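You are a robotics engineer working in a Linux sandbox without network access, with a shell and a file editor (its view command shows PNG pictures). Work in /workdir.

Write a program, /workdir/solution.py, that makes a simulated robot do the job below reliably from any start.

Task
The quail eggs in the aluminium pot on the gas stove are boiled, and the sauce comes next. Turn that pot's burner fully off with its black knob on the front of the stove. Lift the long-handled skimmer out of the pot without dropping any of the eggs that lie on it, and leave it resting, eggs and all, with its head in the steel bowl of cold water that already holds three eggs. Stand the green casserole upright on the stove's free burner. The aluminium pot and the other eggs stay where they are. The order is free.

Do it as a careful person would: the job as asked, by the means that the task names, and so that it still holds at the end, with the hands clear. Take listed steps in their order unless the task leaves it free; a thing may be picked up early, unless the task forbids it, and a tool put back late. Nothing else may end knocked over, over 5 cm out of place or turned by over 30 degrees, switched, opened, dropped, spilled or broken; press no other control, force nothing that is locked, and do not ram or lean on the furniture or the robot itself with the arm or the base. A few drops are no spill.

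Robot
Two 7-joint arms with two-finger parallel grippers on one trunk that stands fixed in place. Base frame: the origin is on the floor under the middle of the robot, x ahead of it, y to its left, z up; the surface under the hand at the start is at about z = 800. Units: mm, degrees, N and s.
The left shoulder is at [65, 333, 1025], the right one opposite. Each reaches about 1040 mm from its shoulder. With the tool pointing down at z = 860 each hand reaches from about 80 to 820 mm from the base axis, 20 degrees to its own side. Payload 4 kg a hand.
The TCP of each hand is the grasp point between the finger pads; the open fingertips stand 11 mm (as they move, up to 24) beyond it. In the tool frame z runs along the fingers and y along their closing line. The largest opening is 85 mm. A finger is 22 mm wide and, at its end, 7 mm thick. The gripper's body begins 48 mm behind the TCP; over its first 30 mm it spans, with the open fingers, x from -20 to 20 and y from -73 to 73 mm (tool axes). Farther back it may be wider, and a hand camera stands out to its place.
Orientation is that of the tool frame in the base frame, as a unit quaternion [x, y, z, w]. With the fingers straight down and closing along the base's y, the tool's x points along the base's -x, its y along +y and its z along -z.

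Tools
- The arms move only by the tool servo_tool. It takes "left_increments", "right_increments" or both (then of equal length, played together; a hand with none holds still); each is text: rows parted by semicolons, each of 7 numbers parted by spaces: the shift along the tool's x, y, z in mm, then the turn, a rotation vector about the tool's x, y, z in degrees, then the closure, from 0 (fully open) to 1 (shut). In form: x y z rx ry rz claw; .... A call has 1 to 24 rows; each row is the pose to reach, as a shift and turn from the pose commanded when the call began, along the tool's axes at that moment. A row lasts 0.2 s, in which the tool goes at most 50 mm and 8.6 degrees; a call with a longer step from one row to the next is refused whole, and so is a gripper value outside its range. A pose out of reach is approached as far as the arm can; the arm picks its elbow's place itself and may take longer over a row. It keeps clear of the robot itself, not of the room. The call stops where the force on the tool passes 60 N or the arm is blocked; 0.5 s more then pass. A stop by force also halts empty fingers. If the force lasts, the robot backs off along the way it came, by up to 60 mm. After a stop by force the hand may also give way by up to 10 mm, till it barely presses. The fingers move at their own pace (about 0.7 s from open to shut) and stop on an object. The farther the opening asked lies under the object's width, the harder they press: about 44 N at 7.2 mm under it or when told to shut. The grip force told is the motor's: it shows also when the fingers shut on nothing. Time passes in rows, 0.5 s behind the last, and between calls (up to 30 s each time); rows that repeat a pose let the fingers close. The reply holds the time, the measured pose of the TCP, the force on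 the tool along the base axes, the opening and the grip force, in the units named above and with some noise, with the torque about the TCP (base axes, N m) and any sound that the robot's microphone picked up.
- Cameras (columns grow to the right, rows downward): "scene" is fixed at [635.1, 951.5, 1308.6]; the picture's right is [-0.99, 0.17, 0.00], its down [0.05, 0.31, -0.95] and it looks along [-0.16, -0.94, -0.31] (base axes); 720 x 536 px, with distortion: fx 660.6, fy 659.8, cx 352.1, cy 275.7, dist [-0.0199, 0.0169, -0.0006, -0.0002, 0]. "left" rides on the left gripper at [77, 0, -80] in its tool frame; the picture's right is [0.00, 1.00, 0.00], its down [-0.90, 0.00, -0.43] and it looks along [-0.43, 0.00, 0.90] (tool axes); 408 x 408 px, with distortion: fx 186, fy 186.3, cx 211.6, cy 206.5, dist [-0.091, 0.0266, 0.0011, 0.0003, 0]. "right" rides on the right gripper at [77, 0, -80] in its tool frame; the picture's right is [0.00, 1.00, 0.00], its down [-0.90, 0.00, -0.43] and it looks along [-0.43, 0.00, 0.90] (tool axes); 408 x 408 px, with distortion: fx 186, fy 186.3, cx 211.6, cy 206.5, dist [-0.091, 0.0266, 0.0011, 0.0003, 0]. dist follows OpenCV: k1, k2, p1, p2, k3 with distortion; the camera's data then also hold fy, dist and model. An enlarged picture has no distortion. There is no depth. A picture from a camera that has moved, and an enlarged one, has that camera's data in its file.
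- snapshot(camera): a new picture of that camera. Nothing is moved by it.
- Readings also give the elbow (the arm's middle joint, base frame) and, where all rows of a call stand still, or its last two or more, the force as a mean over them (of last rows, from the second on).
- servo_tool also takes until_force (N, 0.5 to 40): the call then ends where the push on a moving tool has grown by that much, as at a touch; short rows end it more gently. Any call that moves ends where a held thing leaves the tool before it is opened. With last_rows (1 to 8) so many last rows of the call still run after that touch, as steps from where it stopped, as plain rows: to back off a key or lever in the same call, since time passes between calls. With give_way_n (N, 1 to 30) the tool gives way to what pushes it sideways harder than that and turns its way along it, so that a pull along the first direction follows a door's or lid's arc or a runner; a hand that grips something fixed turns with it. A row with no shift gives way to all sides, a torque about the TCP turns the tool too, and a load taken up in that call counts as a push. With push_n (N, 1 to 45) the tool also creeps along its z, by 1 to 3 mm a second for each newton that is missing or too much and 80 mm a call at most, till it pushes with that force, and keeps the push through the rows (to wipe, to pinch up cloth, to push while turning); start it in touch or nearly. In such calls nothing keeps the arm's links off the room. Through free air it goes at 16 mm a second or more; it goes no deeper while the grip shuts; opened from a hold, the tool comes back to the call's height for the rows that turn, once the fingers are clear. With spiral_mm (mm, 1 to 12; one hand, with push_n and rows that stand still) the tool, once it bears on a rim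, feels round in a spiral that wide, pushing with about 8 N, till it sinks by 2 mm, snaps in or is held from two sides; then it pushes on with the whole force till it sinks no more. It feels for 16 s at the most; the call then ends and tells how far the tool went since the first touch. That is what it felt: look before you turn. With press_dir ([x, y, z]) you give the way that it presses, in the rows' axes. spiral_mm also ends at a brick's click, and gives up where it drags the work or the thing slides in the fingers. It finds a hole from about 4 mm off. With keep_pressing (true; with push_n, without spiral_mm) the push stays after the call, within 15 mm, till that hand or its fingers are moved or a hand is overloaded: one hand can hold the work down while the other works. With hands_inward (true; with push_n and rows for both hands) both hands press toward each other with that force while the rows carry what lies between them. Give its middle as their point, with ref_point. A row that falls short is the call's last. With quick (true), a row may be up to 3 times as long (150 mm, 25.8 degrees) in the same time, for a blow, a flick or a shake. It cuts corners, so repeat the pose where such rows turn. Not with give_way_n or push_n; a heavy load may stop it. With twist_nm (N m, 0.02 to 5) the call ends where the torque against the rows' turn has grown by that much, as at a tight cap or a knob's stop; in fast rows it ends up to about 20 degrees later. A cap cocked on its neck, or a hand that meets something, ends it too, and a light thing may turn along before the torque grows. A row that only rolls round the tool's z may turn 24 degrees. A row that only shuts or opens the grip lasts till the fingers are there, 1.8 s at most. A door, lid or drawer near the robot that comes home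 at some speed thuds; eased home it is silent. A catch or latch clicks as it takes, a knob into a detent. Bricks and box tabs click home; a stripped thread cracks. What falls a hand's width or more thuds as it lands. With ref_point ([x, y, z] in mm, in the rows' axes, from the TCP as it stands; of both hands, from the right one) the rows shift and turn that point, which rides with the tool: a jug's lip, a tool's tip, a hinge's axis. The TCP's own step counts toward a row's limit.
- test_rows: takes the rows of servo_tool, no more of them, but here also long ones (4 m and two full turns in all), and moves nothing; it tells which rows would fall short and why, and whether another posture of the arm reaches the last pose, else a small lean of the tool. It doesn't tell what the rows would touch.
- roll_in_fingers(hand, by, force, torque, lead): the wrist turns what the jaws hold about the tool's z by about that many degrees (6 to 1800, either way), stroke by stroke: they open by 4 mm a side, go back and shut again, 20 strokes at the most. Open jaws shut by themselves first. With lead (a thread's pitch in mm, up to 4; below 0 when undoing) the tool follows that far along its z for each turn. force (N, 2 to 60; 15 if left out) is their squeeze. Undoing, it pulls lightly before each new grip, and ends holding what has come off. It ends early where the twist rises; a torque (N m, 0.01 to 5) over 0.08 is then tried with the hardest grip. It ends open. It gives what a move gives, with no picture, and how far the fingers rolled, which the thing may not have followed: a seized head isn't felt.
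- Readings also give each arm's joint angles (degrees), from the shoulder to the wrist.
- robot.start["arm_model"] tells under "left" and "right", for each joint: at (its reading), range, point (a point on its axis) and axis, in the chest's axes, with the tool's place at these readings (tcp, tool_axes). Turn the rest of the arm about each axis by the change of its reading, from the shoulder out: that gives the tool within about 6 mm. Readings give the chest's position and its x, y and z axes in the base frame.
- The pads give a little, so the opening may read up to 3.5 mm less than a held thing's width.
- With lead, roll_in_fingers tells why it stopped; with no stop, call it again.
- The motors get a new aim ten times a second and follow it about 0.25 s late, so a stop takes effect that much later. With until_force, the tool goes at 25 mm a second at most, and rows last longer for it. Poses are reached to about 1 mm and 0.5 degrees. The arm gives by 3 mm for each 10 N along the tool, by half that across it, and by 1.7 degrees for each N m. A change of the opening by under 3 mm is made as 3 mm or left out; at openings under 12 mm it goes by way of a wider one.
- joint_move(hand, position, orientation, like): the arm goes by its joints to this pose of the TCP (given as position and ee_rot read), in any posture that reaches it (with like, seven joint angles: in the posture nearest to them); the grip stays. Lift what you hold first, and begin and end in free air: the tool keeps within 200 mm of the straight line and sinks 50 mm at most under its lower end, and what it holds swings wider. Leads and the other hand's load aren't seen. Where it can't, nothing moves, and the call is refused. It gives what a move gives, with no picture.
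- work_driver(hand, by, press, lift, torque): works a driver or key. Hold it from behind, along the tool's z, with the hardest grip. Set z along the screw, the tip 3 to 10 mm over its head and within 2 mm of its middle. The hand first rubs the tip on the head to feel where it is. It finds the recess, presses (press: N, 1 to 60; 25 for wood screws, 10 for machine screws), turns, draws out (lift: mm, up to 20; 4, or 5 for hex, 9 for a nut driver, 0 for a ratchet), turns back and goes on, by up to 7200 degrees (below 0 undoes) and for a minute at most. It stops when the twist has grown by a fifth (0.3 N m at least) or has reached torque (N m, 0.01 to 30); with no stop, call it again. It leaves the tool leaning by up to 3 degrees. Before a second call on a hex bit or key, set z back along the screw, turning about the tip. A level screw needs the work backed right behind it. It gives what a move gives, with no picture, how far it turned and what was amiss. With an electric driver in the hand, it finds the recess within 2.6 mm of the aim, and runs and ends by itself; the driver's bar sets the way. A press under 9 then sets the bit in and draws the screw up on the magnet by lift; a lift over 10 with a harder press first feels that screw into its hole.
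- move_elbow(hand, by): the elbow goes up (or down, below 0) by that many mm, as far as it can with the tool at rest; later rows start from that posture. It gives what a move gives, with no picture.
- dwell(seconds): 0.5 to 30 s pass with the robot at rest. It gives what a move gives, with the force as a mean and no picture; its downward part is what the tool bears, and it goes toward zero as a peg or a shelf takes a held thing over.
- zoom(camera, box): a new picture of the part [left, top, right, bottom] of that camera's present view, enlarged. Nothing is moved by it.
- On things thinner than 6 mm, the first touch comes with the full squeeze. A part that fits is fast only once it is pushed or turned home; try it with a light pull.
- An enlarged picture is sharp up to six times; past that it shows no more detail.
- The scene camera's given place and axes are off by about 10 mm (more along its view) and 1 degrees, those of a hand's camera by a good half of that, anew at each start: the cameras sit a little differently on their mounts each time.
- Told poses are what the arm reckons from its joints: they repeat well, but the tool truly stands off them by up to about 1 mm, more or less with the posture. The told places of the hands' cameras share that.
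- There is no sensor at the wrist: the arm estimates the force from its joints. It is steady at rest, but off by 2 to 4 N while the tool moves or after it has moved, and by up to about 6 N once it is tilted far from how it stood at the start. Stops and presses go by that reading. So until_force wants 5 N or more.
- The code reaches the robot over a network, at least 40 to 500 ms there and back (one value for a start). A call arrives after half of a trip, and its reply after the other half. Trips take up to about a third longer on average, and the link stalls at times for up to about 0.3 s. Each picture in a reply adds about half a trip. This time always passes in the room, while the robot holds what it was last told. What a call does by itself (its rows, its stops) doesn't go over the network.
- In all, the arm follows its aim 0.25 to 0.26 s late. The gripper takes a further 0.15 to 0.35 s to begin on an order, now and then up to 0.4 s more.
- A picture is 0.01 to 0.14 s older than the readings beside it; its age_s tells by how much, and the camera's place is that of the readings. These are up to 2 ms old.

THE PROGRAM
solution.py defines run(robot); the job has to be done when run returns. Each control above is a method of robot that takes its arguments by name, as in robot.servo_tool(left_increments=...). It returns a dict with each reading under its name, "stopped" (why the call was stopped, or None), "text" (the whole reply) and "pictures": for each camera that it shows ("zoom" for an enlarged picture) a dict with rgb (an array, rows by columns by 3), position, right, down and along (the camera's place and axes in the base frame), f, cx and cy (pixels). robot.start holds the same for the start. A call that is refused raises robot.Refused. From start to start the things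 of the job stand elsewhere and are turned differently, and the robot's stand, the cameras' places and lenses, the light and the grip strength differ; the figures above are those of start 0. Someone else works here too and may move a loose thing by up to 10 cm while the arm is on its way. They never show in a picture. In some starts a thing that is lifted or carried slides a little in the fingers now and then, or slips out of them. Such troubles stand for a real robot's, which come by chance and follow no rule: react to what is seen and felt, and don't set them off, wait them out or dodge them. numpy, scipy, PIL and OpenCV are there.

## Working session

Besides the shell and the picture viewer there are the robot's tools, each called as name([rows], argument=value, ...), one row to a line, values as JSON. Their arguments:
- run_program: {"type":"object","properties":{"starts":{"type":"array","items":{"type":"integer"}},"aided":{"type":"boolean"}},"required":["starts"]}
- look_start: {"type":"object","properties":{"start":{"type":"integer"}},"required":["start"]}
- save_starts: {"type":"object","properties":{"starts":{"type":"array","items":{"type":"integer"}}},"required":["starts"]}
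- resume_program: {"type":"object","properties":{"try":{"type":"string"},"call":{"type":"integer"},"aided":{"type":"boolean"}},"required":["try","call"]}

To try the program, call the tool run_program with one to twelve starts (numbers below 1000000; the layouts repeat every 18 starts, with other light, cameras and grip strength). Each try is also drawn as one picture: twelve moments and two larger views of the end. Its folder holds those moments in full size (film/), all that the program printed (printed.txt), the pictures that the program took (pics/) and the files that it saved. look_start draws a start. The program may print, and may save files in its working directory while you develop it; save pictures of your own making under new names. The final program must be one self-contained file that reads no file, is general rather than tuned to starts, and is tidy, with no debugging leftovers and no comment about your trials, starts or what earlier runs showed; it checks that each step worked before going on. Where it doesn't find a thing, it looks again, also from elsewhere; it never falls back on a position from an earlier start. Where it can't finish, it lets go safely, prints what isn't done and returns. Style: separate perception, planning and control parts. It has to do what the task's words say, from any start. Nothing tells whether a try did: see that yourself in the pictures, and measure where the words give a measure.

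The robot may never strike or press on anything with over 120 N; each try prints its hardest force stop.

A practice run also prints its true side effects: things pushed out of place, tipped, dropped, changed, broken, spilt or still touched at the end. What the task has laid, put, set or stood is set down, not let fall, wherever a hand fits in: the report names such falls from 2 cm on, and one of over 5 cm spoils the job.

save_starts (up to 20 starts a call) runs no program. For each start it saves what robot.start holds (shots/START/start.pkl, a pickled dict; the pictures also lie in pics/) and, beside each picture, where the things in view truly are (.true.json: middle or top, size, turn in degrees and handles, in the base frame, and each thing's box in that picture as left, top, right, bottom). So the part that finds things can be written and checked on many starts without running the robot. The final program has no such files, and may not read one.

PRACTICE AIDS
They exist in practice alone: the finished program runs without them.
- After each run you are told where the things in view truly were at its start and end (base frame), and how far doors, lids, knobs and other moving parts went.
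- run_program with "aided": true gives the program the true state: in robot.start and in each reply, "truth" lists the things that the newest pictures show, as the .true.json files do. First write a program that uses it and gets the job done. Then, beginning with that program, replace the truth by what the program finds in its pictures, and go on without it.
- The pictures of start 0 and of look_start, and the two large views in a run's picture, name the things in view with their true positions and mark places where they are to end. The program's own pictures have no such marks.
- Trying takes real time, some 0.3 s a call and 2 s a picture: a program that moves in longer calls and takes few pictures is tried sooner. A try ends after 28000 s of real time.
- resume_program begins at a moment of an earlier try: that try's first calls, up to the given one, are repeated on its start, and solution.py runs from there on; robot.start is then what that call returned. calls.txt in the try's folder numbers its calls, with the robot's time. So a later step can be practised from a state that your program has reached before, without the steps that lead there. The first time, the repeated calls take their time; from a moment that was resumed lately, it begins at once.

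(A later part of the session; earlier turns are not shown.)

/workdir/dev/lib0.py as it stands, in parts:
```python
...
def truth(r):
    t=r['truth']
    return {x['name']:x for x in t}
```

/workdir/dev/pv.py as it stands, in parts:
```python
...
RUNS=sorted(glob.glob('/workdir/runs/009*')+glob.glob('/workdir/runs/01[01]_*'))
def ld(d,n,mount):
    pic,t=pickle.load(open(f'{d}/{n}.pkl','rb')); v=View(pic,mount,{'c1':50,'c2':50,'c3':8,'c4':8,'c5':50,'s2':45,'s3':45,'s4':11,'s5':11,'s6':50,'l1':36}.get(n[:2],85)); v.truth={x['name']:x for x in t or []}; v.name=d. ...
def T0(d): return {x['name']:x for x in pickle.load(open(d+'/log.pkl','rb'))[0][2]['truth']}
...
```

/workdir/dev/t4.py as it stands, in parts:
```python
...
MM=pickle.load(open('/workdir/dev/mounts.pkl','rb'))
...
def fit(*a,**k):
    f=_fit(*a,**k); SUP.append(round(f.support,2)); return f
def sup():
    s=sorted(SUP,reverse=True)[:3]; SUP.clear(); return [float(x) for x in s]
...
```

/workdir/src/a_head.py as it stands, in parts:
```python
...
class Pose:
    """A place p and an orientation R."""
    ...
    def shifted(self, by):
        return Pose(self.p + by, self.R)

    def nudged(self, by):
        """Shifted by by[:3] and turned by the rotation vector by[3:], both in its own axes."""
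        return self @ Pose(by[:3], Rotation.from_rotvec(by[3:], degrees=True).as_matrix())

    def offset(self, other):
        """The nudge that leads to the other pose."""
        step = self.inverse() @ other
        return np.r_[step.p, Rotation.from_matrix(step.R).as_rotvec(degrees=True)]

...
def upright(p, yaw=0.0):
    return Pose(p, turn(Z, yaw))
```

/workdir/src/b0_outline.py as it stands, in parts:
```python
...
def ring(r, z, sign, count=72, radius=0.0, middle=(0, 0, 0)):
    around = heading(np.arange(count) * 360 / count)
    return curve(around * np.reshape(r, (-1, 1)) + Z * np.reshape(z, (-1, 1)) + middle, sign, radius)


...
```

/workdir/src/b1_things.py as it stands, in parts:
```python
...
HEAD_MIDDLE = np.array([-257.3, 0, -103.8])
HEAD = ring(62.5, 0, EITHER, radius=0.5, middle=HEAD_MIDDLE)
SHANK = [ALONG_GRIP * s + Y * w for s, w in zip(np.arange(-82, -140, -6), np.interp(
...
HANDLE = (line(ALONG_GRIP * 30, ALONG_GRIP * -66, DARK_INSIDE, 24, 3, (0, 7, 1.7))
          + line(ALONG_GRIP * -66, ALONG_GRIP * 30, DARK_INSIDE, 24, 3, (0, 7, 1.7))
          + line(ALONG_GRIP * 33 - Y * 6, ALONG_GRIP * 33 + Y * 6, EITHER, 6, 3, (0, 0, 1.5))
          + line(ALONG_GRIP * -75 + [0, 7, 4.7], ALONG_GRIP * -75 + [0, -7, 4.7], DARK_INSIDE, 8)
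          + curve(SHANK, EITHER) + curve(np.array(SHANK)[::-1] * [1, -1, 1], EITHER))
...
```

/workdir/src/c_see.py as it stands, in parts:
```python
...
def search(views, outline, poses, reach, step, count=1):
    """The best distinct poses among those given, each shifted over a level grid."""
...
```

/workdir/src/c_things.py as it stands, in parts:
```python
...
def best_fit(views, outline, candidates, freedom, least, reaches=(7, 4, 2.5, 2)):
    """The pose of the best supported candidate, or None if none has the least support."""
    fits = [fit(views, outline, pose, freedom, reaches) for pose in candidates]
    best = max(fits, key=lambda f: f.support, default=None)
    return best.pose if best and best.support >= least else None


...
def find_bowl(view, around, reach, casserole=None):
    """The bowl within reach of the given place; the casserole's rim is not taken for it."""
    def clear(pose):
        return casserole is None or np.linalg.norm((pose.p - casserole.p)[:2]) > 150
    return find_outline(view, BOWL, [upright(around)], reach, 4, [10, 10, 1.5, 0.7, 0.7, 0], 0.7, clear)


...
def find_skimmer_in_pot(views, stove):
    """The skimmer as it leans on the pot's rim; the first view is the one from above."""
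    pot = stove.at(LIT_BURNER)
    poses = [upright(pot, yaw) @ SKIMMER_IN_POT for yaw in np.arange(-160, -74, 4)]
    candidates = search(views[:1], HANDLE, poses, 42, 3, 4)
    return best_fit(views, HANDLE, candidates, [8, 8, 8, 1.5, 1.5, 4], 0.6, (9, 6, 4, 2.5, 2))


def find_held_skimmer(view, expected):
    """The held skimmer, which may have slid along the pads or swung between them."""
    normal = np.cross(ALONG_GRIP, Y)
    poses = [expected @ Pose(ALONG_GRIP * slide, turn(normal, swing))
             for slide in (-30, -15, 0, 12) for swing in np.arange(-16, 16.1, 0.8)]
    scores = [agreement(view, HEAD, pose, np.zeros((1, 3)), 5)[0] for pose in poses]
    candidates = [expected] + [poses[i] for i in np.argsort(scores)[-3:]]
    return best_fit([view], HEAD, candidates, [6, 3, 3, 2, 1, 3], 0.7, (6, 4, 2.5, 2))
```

View /workdir/dev/m.jpg

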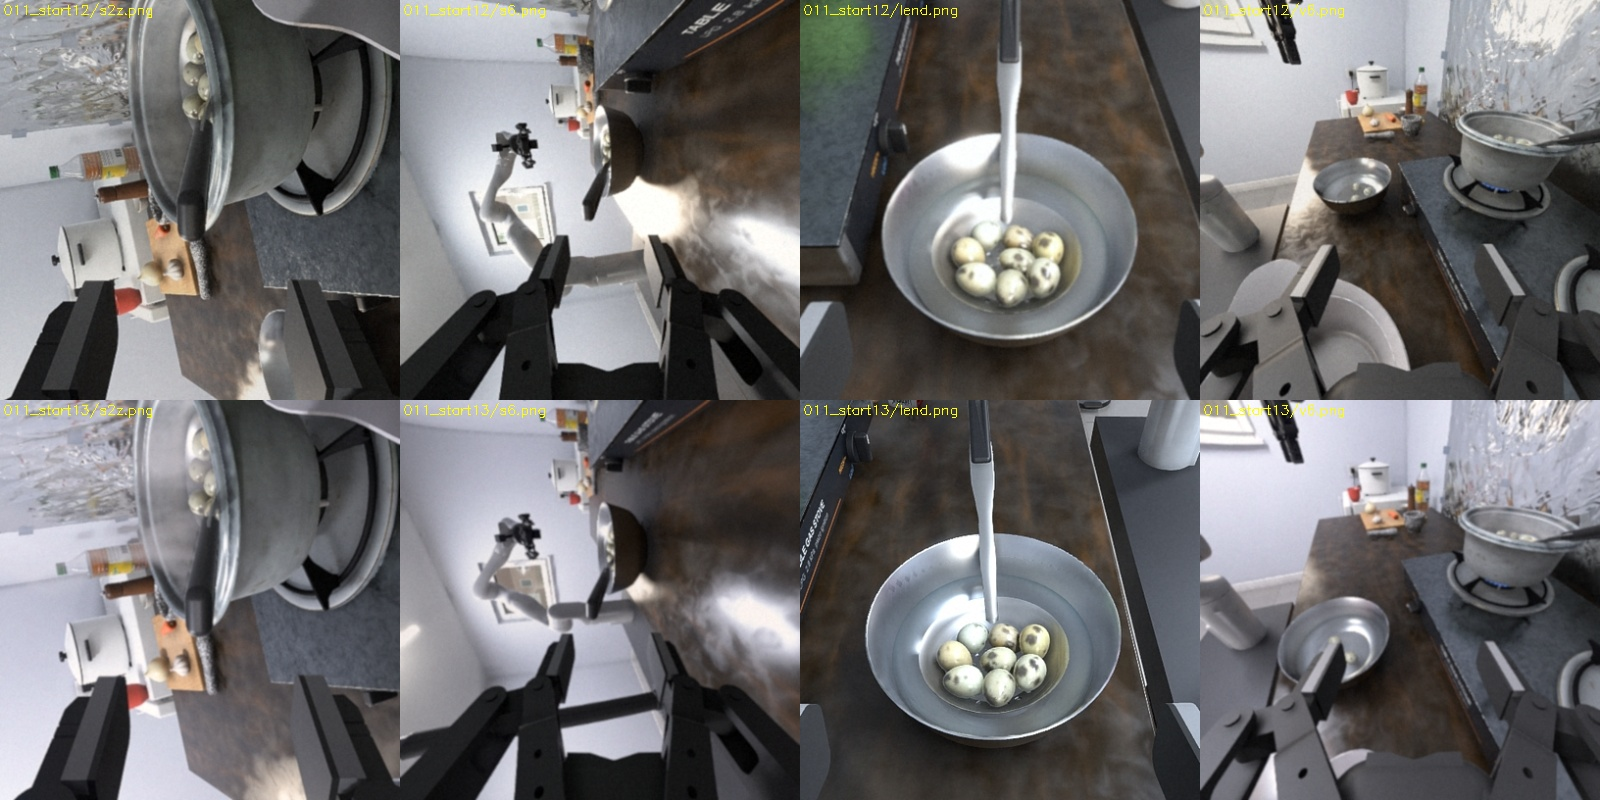

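```bash
cd /workdir; python - <<'E'
s=open('src/c_things.py').read()
s=s.replace("[10, 10, 1.5, 0.7, 0.7, 0], 0.7, clear)","[10, 10, 5, 0.7, 0.7, 0], 0.7, clear)")
a=s.index('def find_held_skimmer')
s=s[:a]+'''def find_head(view, around):
    """The middle of the skimmer head's rim near the given place, or None."""
    poses = [Pose(around + Z * rise) for rise in (-16, 0, 16)]
    head = best_fit([view], HEAD, search([view], HEAD, poses, 56, 3, 5), [15, 15, 15, 4, 4, 0], 0.8)
    return head and head.p


'''
open('src/c_things.py','w').write(s)
s=open('src/b1_things.py').read()
s=s.replace("HEAD = ring(62.5, 0, EITHER, radius=0.5, middle=HEAD_MIDDLE)","HEAD = ring(62.5, 0, EITHER, radius=0.5)")
open('src/b1_things.py','w').write(s)
E
cat > dev/t6.py <<'E'
__name__='x'; exec(open('/workdir/dev/t4.py').read())
for d in RUNS:
    m=MM[d]; z=np.zeros(6); out=[d[-7:]]; T=T0(d); b=np.array(T['steel bowl']['centre'])-[0,0,43]; B=upright(np.r_[T['right burner']['top'][:2],800])
    v=ld(d,'v6',m); p=find_bowl(v,B.at([-400,368,0]),(150,260)); out+=['v6',p and p.p-b,sup()[0]]
    v=ld(d,'l1',z); p=find_bowl(v,B.at([-400,368,0]),(150,260)); out+=['l1',p and p.p-b,sup()[0]]
    if os.path.exists(d+'/l5z.pkl'):
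        p=find_skimmer_in_pot([ld(d,n,m) for n in('s0z','s1z')],B); sup()
        f=fit([ld(d,'s2z',m)],HANDLE,p,[3,6,6,1,1,2],(6,4,2.5,2)); out+=['s2z',p.offset(f.pose)[:3],round(f.support,2)]
        f=fit([ld(d,'s2z',m)],HANDLE,p.shifted([15,-9,0]),[3,6,6,1,1,2],(6,4,2.5,2)); out+=[round(f.support,2)];sup()
        v=ld(d,'lend',z); b=np.array(v.truth['steel bowl']['centre'])-[0,0,43]
        p=find_bowl(v,b,30); sup(); h=find_head(v,b+[0,0,55]); out+=['end',p and h is not None and h-p.p,sup()]
    print(*out)
E
python dev/t6.py
```

```text
_start0 v6 [ 4.2 -1.4  1.5] 0.9 l1 [5.1 8.3 8.2] 0.95 s2z [-0.2  3.2 -0.7] 0.84 0.78 end [ 2.1 13.  60.7] [0.81, 0.53, 0.49]
_start1 v6 [ 2.5 -2.2  3.2] 0.96 l1 [3.1 2.2 2.4] 0.97 s2z [ 0.   3.2 -0.7] 0.83 0.72 end False [0.69, 0.54, 0.49]
_start2 v6 [ 1.8 -1.6  1.2] 0.97 l1 [-0.7  1.3  1.5] 0.94 s2z [ 0.2 -0.1  1.3] 0.8 0.66 end False [0.64, 0.58, 0.54]
_start3 v6 [ 3.4 -1.6  1.2] 0.99 l1 [1.4 1.1 5.1] 0.97
start10 v6 [ 4.5 -1.2  0.9] 0.98 l1 [ 2.8 -1.2  2.6] 0.98 s2z [-0.1  0.   0.8] 0.83 0.59 end [-4.3  7.4 53.7] [0.81, 0.51, 0.5]
_start5 v6 [ 3.8 -2.5  1.9] 0.92 l1 [1.7 1.6 0.1] 0.94 s2z [-0.2  4.   0.4] 0.79 0.8 end False [0.76, 0.49, 0.46]
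_start6 v6 [ 1.4 -3.6  3.2] 0.93 l1 [-1.6  5.1 -3.3] 0.93 s2z [ 0.2  0.7 -0. ] 0.77 0.68 end False [0.64, 0.64, 0.5]
_start7 v6 [ 2.5  2.1 -0.9] 0.96 l1 [ 1.1 -1.7  2.2] 0.95 s2z [-0.   0.9  0.4] 0.8 0.74 end False [0.54, 0.49, 0.47]
_start8 v6 [ 1.4 -1.9  3.6] 0.94 l1 [ 8.3  6.3 -0.8] 0.92 s2z [-0.   1.1 -0.4] 0.79 0.68 end False [0.76, 0.54, 0.49]
_start9 v6 [ 1.  -3.5  3.2] 1.0 l1 [ 6.2  2.  -1.9] 0.93 s2z [ 0.1  2.3 -1.2] 0.84 0.77 end False [0.65, 0.54, 0.5]
start11 v6 [2.3 0.1 0.5] 0.94 l1 [-3.3 -7.   6.7] 0.96 s2z [ 0.1  1.  -0.7] 0.76 0.65 end False [0.62, 0.57, 0.46]
start12 v6 [ 2.2 -1.8  1.5] 0.97 l1 [ 2.  -1.5  2.4] 0.93 s2z [-0.2  3.3 -1.1] 0.84 0.73 end False [0.69, 0.44, 0.42]
start13 v6 [ 2.4 -3.7  3.6] 0.98 l1 [ 5.6 -2.7  2. ] 0.95 s2z [-0.   0.2  1.2] 0.79 0.8 end False [0.76, 0.68, 0.62]
start14 v6 [ 2.2  0.4 -0. ] 0.95 l1 [ 1.1 -0.7 -1.3] 0.97 s2z [ 0.1  2.8 -0.8] 0.85 0.72 end False [0.68, 0.56, 0.53]
start15 v6 [3.3 1.4 2.8] 0.93 l1 [-1.3 -5.5 -1.8] 0.97 s2z [ 0.4  2.1 -1.9] 0.89 0.73 end False [0.72, 0.54, 0.51]
start16 v6 None 0.45 l1 [ 2.2 -4.5  1.1] 0.76 s2z [ 0.2  3.2 -0. ] 0.77 0.73 end False [0.78, 0.56, 0.56]
start17 v6 [ 0.8 -2.5  3.9] 1.0 l1 [4.4 2.3 5. ] 0.98 s2z [-0.1  5.3 -2.7] 0.83 0.68 end False [0.61, 0.57, 0.54]
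start18 v6 [1.8 1.2 1.8] 0.9 l1 [-2.6 -2.3  1.1] 0.94 s2z [ 0.   1.  -0.7] 0.73 0.7 end [-2.1  7.5 52. ] [0.81, 0.65, 0.56]
start21 v6 [ 2.  -2.8  1.8] 0.94 l1 [ 1.3  0.7 -1.3] 0.92 s2z [-0.4  3.9  0.1] 0.8 0.68 end False [0.72, 0.64, 0.5]
start22 v6 [ 1.2 -0.1  1.2] 0.98 l1 [-4.3  2.9  2.9] 1.0 s2z [ 0.6 -1.5 -1.1] 0.88 0.73 end False [0.76, 0.75, 0.54]
```

```bash
cd /workdir; cat > dev/t6.py <<'E'
__name__='x'; exec(open('/workdir/dev/t4.py').read())
for d in RUNS:
    m=MM[d]; z=np.zeros(6); out=[d[-7:]]; T=T0(d); B=upright(np.r_[T['right burner']['top'][:2],800])
    if os.path.exists(d+'/l5z.pkl'):
        p=find_skimmer_in_pot([ld(d,n,m) for n in('s0z','s1z')],B); sup()
        q=find_skimmer_in_pot([ld(d,'s2z',m)],B); out+=[q and p.offset(q),sup()]
        v=ld(d,'s3',m)
        for dy in (0,-10,10,20):
            f=fit([v],HANDLE,p.nudged(np.r_[0,dy,0,0,0,0]),[3,4,4,1,1,1],(4,2.5,2)); out+=[p.offset(f.pose)[1:3],round(f.support,2)]
        sup()
    print(*out)
E
python dev/t6.py
```

```text
_start0 [-11.5  -0.7  -5.2  -0.   -0.1   6.1] [0.89, 0.88, 0.88] [-0.2  1.5] 0.8 [-9.   2.2] 0.56 [6.7 0.7] 0.7 [17.5 -0. ] 0.61
_start1 [ 0.9  0.8  0.2 -0.4  0.5  6.4] [0.9, 0.9, 0.89] [-1.5  2.4] 0.74 [-10.2   3.2] 0.56 [7.1 1.3] 0.7 [19.2  0.3] 0.66
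_start2 [-1.7 -0.3  0.5 -0.1 -0.3  6.1] [0.88, 0.87, 0.8] [0.7 1.7] 0.91 [-8.9  1.9] 0.59 [7.  1.3] 0.9 [15.1  0.8] 0.7
_start3
start10 [-3.4 -1.2 -0.5 -0.2 -0.2  6. ] [0.88, 0.88, 0.87] [0.5 1.4] 0.85 [-9.   1.8] 0.68 [6.6 0.9] 0.88 [14.8  0.3] 0.71
_start5 [ 1.3  7.5  0.7 -1.6 -0.8 -5.5] [0.87, 0.82, 0.8] [1.4 1.7] 0.95 [-7.3  1.7] 0.59 [7.1 1.4] 0.94 [16.7  1.2] 0.66
_start6 [-2.9 -0.7 -1.2 -0.2 -0.3  5.6] [0.85, 0.82, 0.78] [1.  0.3] 0.91 [-7.7  0.6] 0.62 [ 7.  -0.1] 0.93 [15.3 -0.6] 0.72
_start7 [-8.4 -3.  -3.  -0.5 -1.1  5.2] [0.88, 0.82, 0.79] [1.1 1.1] 0.91 [-7.9  1.3] 0.62 [7.3 0.7] 0.92 [16.   0.3] 0.72
_start8 [ 0.5 -0.2  0.1 -0.8 -0.1  5.5] [0.85, 0.83, 0.82] [-0.7  1.1] 0.83 [-7.9  1.5] 0.63 [6.  0.3] 0.71 [20.1 -0.1] 0.6
_start9 [-1.   1.6 -1.6 -0.4  0.2  5.8] [0.85, 0.85, 0.82] [ 2.1 -0.2] 0.92 [-5.6 -0.1] 0.69 [ 8.7 -0.6] 0.74 [16.4 -0.7] 0.59
start11 [-7.3 -5.7 -3.  -0.4 -0.2  8.6] [0.84, 0.83, 0.82] [ 1.3 -0.1] 0.9 [-8.2  0.2] 0.65 [ 7.9 -0.7] 0.98 [17.  -1.2] 0.76
start12 [ 0.8 -0.2  0.1 -0.1 -0.4  5.8] [0.83, 0.78, 0.77] [1.4 0.2] 0.86 [-7.1  0.1] 0.56 [ 6.9 -0.1] 0.95 [17.4 -0.3] 0.62
start13 [-4.5  1.6 -1.2 -0.9 -0.3  2.4] [0.83, 0.83, 0.82] [0.  1.9] 0.91 [-6.5  2.2] 0.84 [6.5 1.3] 0.94 [17.  1.] 0.6
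start14 [-7.1 -1.  -3.3  0.   0.3  5.9] [0.9, 0.73, 0.73] [-0.2  0.9] 0.8 [-9.4  1.6] 0.68 [6.5 0.1] 0.82 [17.6 -0.5] 0.54
start15 [ 1.8  1.  -1.2 -0.8  0.8  6.2] [0.87, 0.85, 0.85] [-1.2 -0.1] 0.77 [-8.2  0.8] 0.68 [ 7.8 -1. ] 0.73 [21.7 -2.5] 0.72
start16 [ 2.5  3.6  0.9 -0.7 -0.7  1.8] [0.83, 0.8, 0.78] [0.8 0.8] 0.95 [-7.6  1.1] 0.68 [7.2 0.5] 0.91 [16.5 -0. ] 0.67
start17 [-1.1  1.8 -2.4 -0.9  0.6  7.2] [0.89, 0.88, 0.83] [0.3 0.2] 0.8 [-7.8  0.5] 0.57 [ 6.7 -0.8] 0.79 [21.1 -2.1] 0.68
start18 [-9.8 -1.3 -5.1  0.  -0.2  7.4] [0.9, 0.87, 0.78] [1.  0.3] 0.89 [-7.2  0.5] 0.71 [ 7.2 -0.1] 0.94 [16.8 -0.8] 0.68
start21 [-0.4 -0.   0.7 -0.1 -0.   5.2] [0.84, 0.83, 0.83] [0.9 1. ] 0.82 [-10.1   0.1] 0.44 [6.6 0.4] 0.84 [16.4  0.1] 0.65
start22 [ 3.8  0.7  0.  -0.7 -0.1  2.9] [0.9, 0.88, 0.84] [ 1.3 -0.7] 0.92 [-7.1 -0.5] 0.72 [ 7.3 -1. ] 0.95 [18.5 -1.1] 0.62
```

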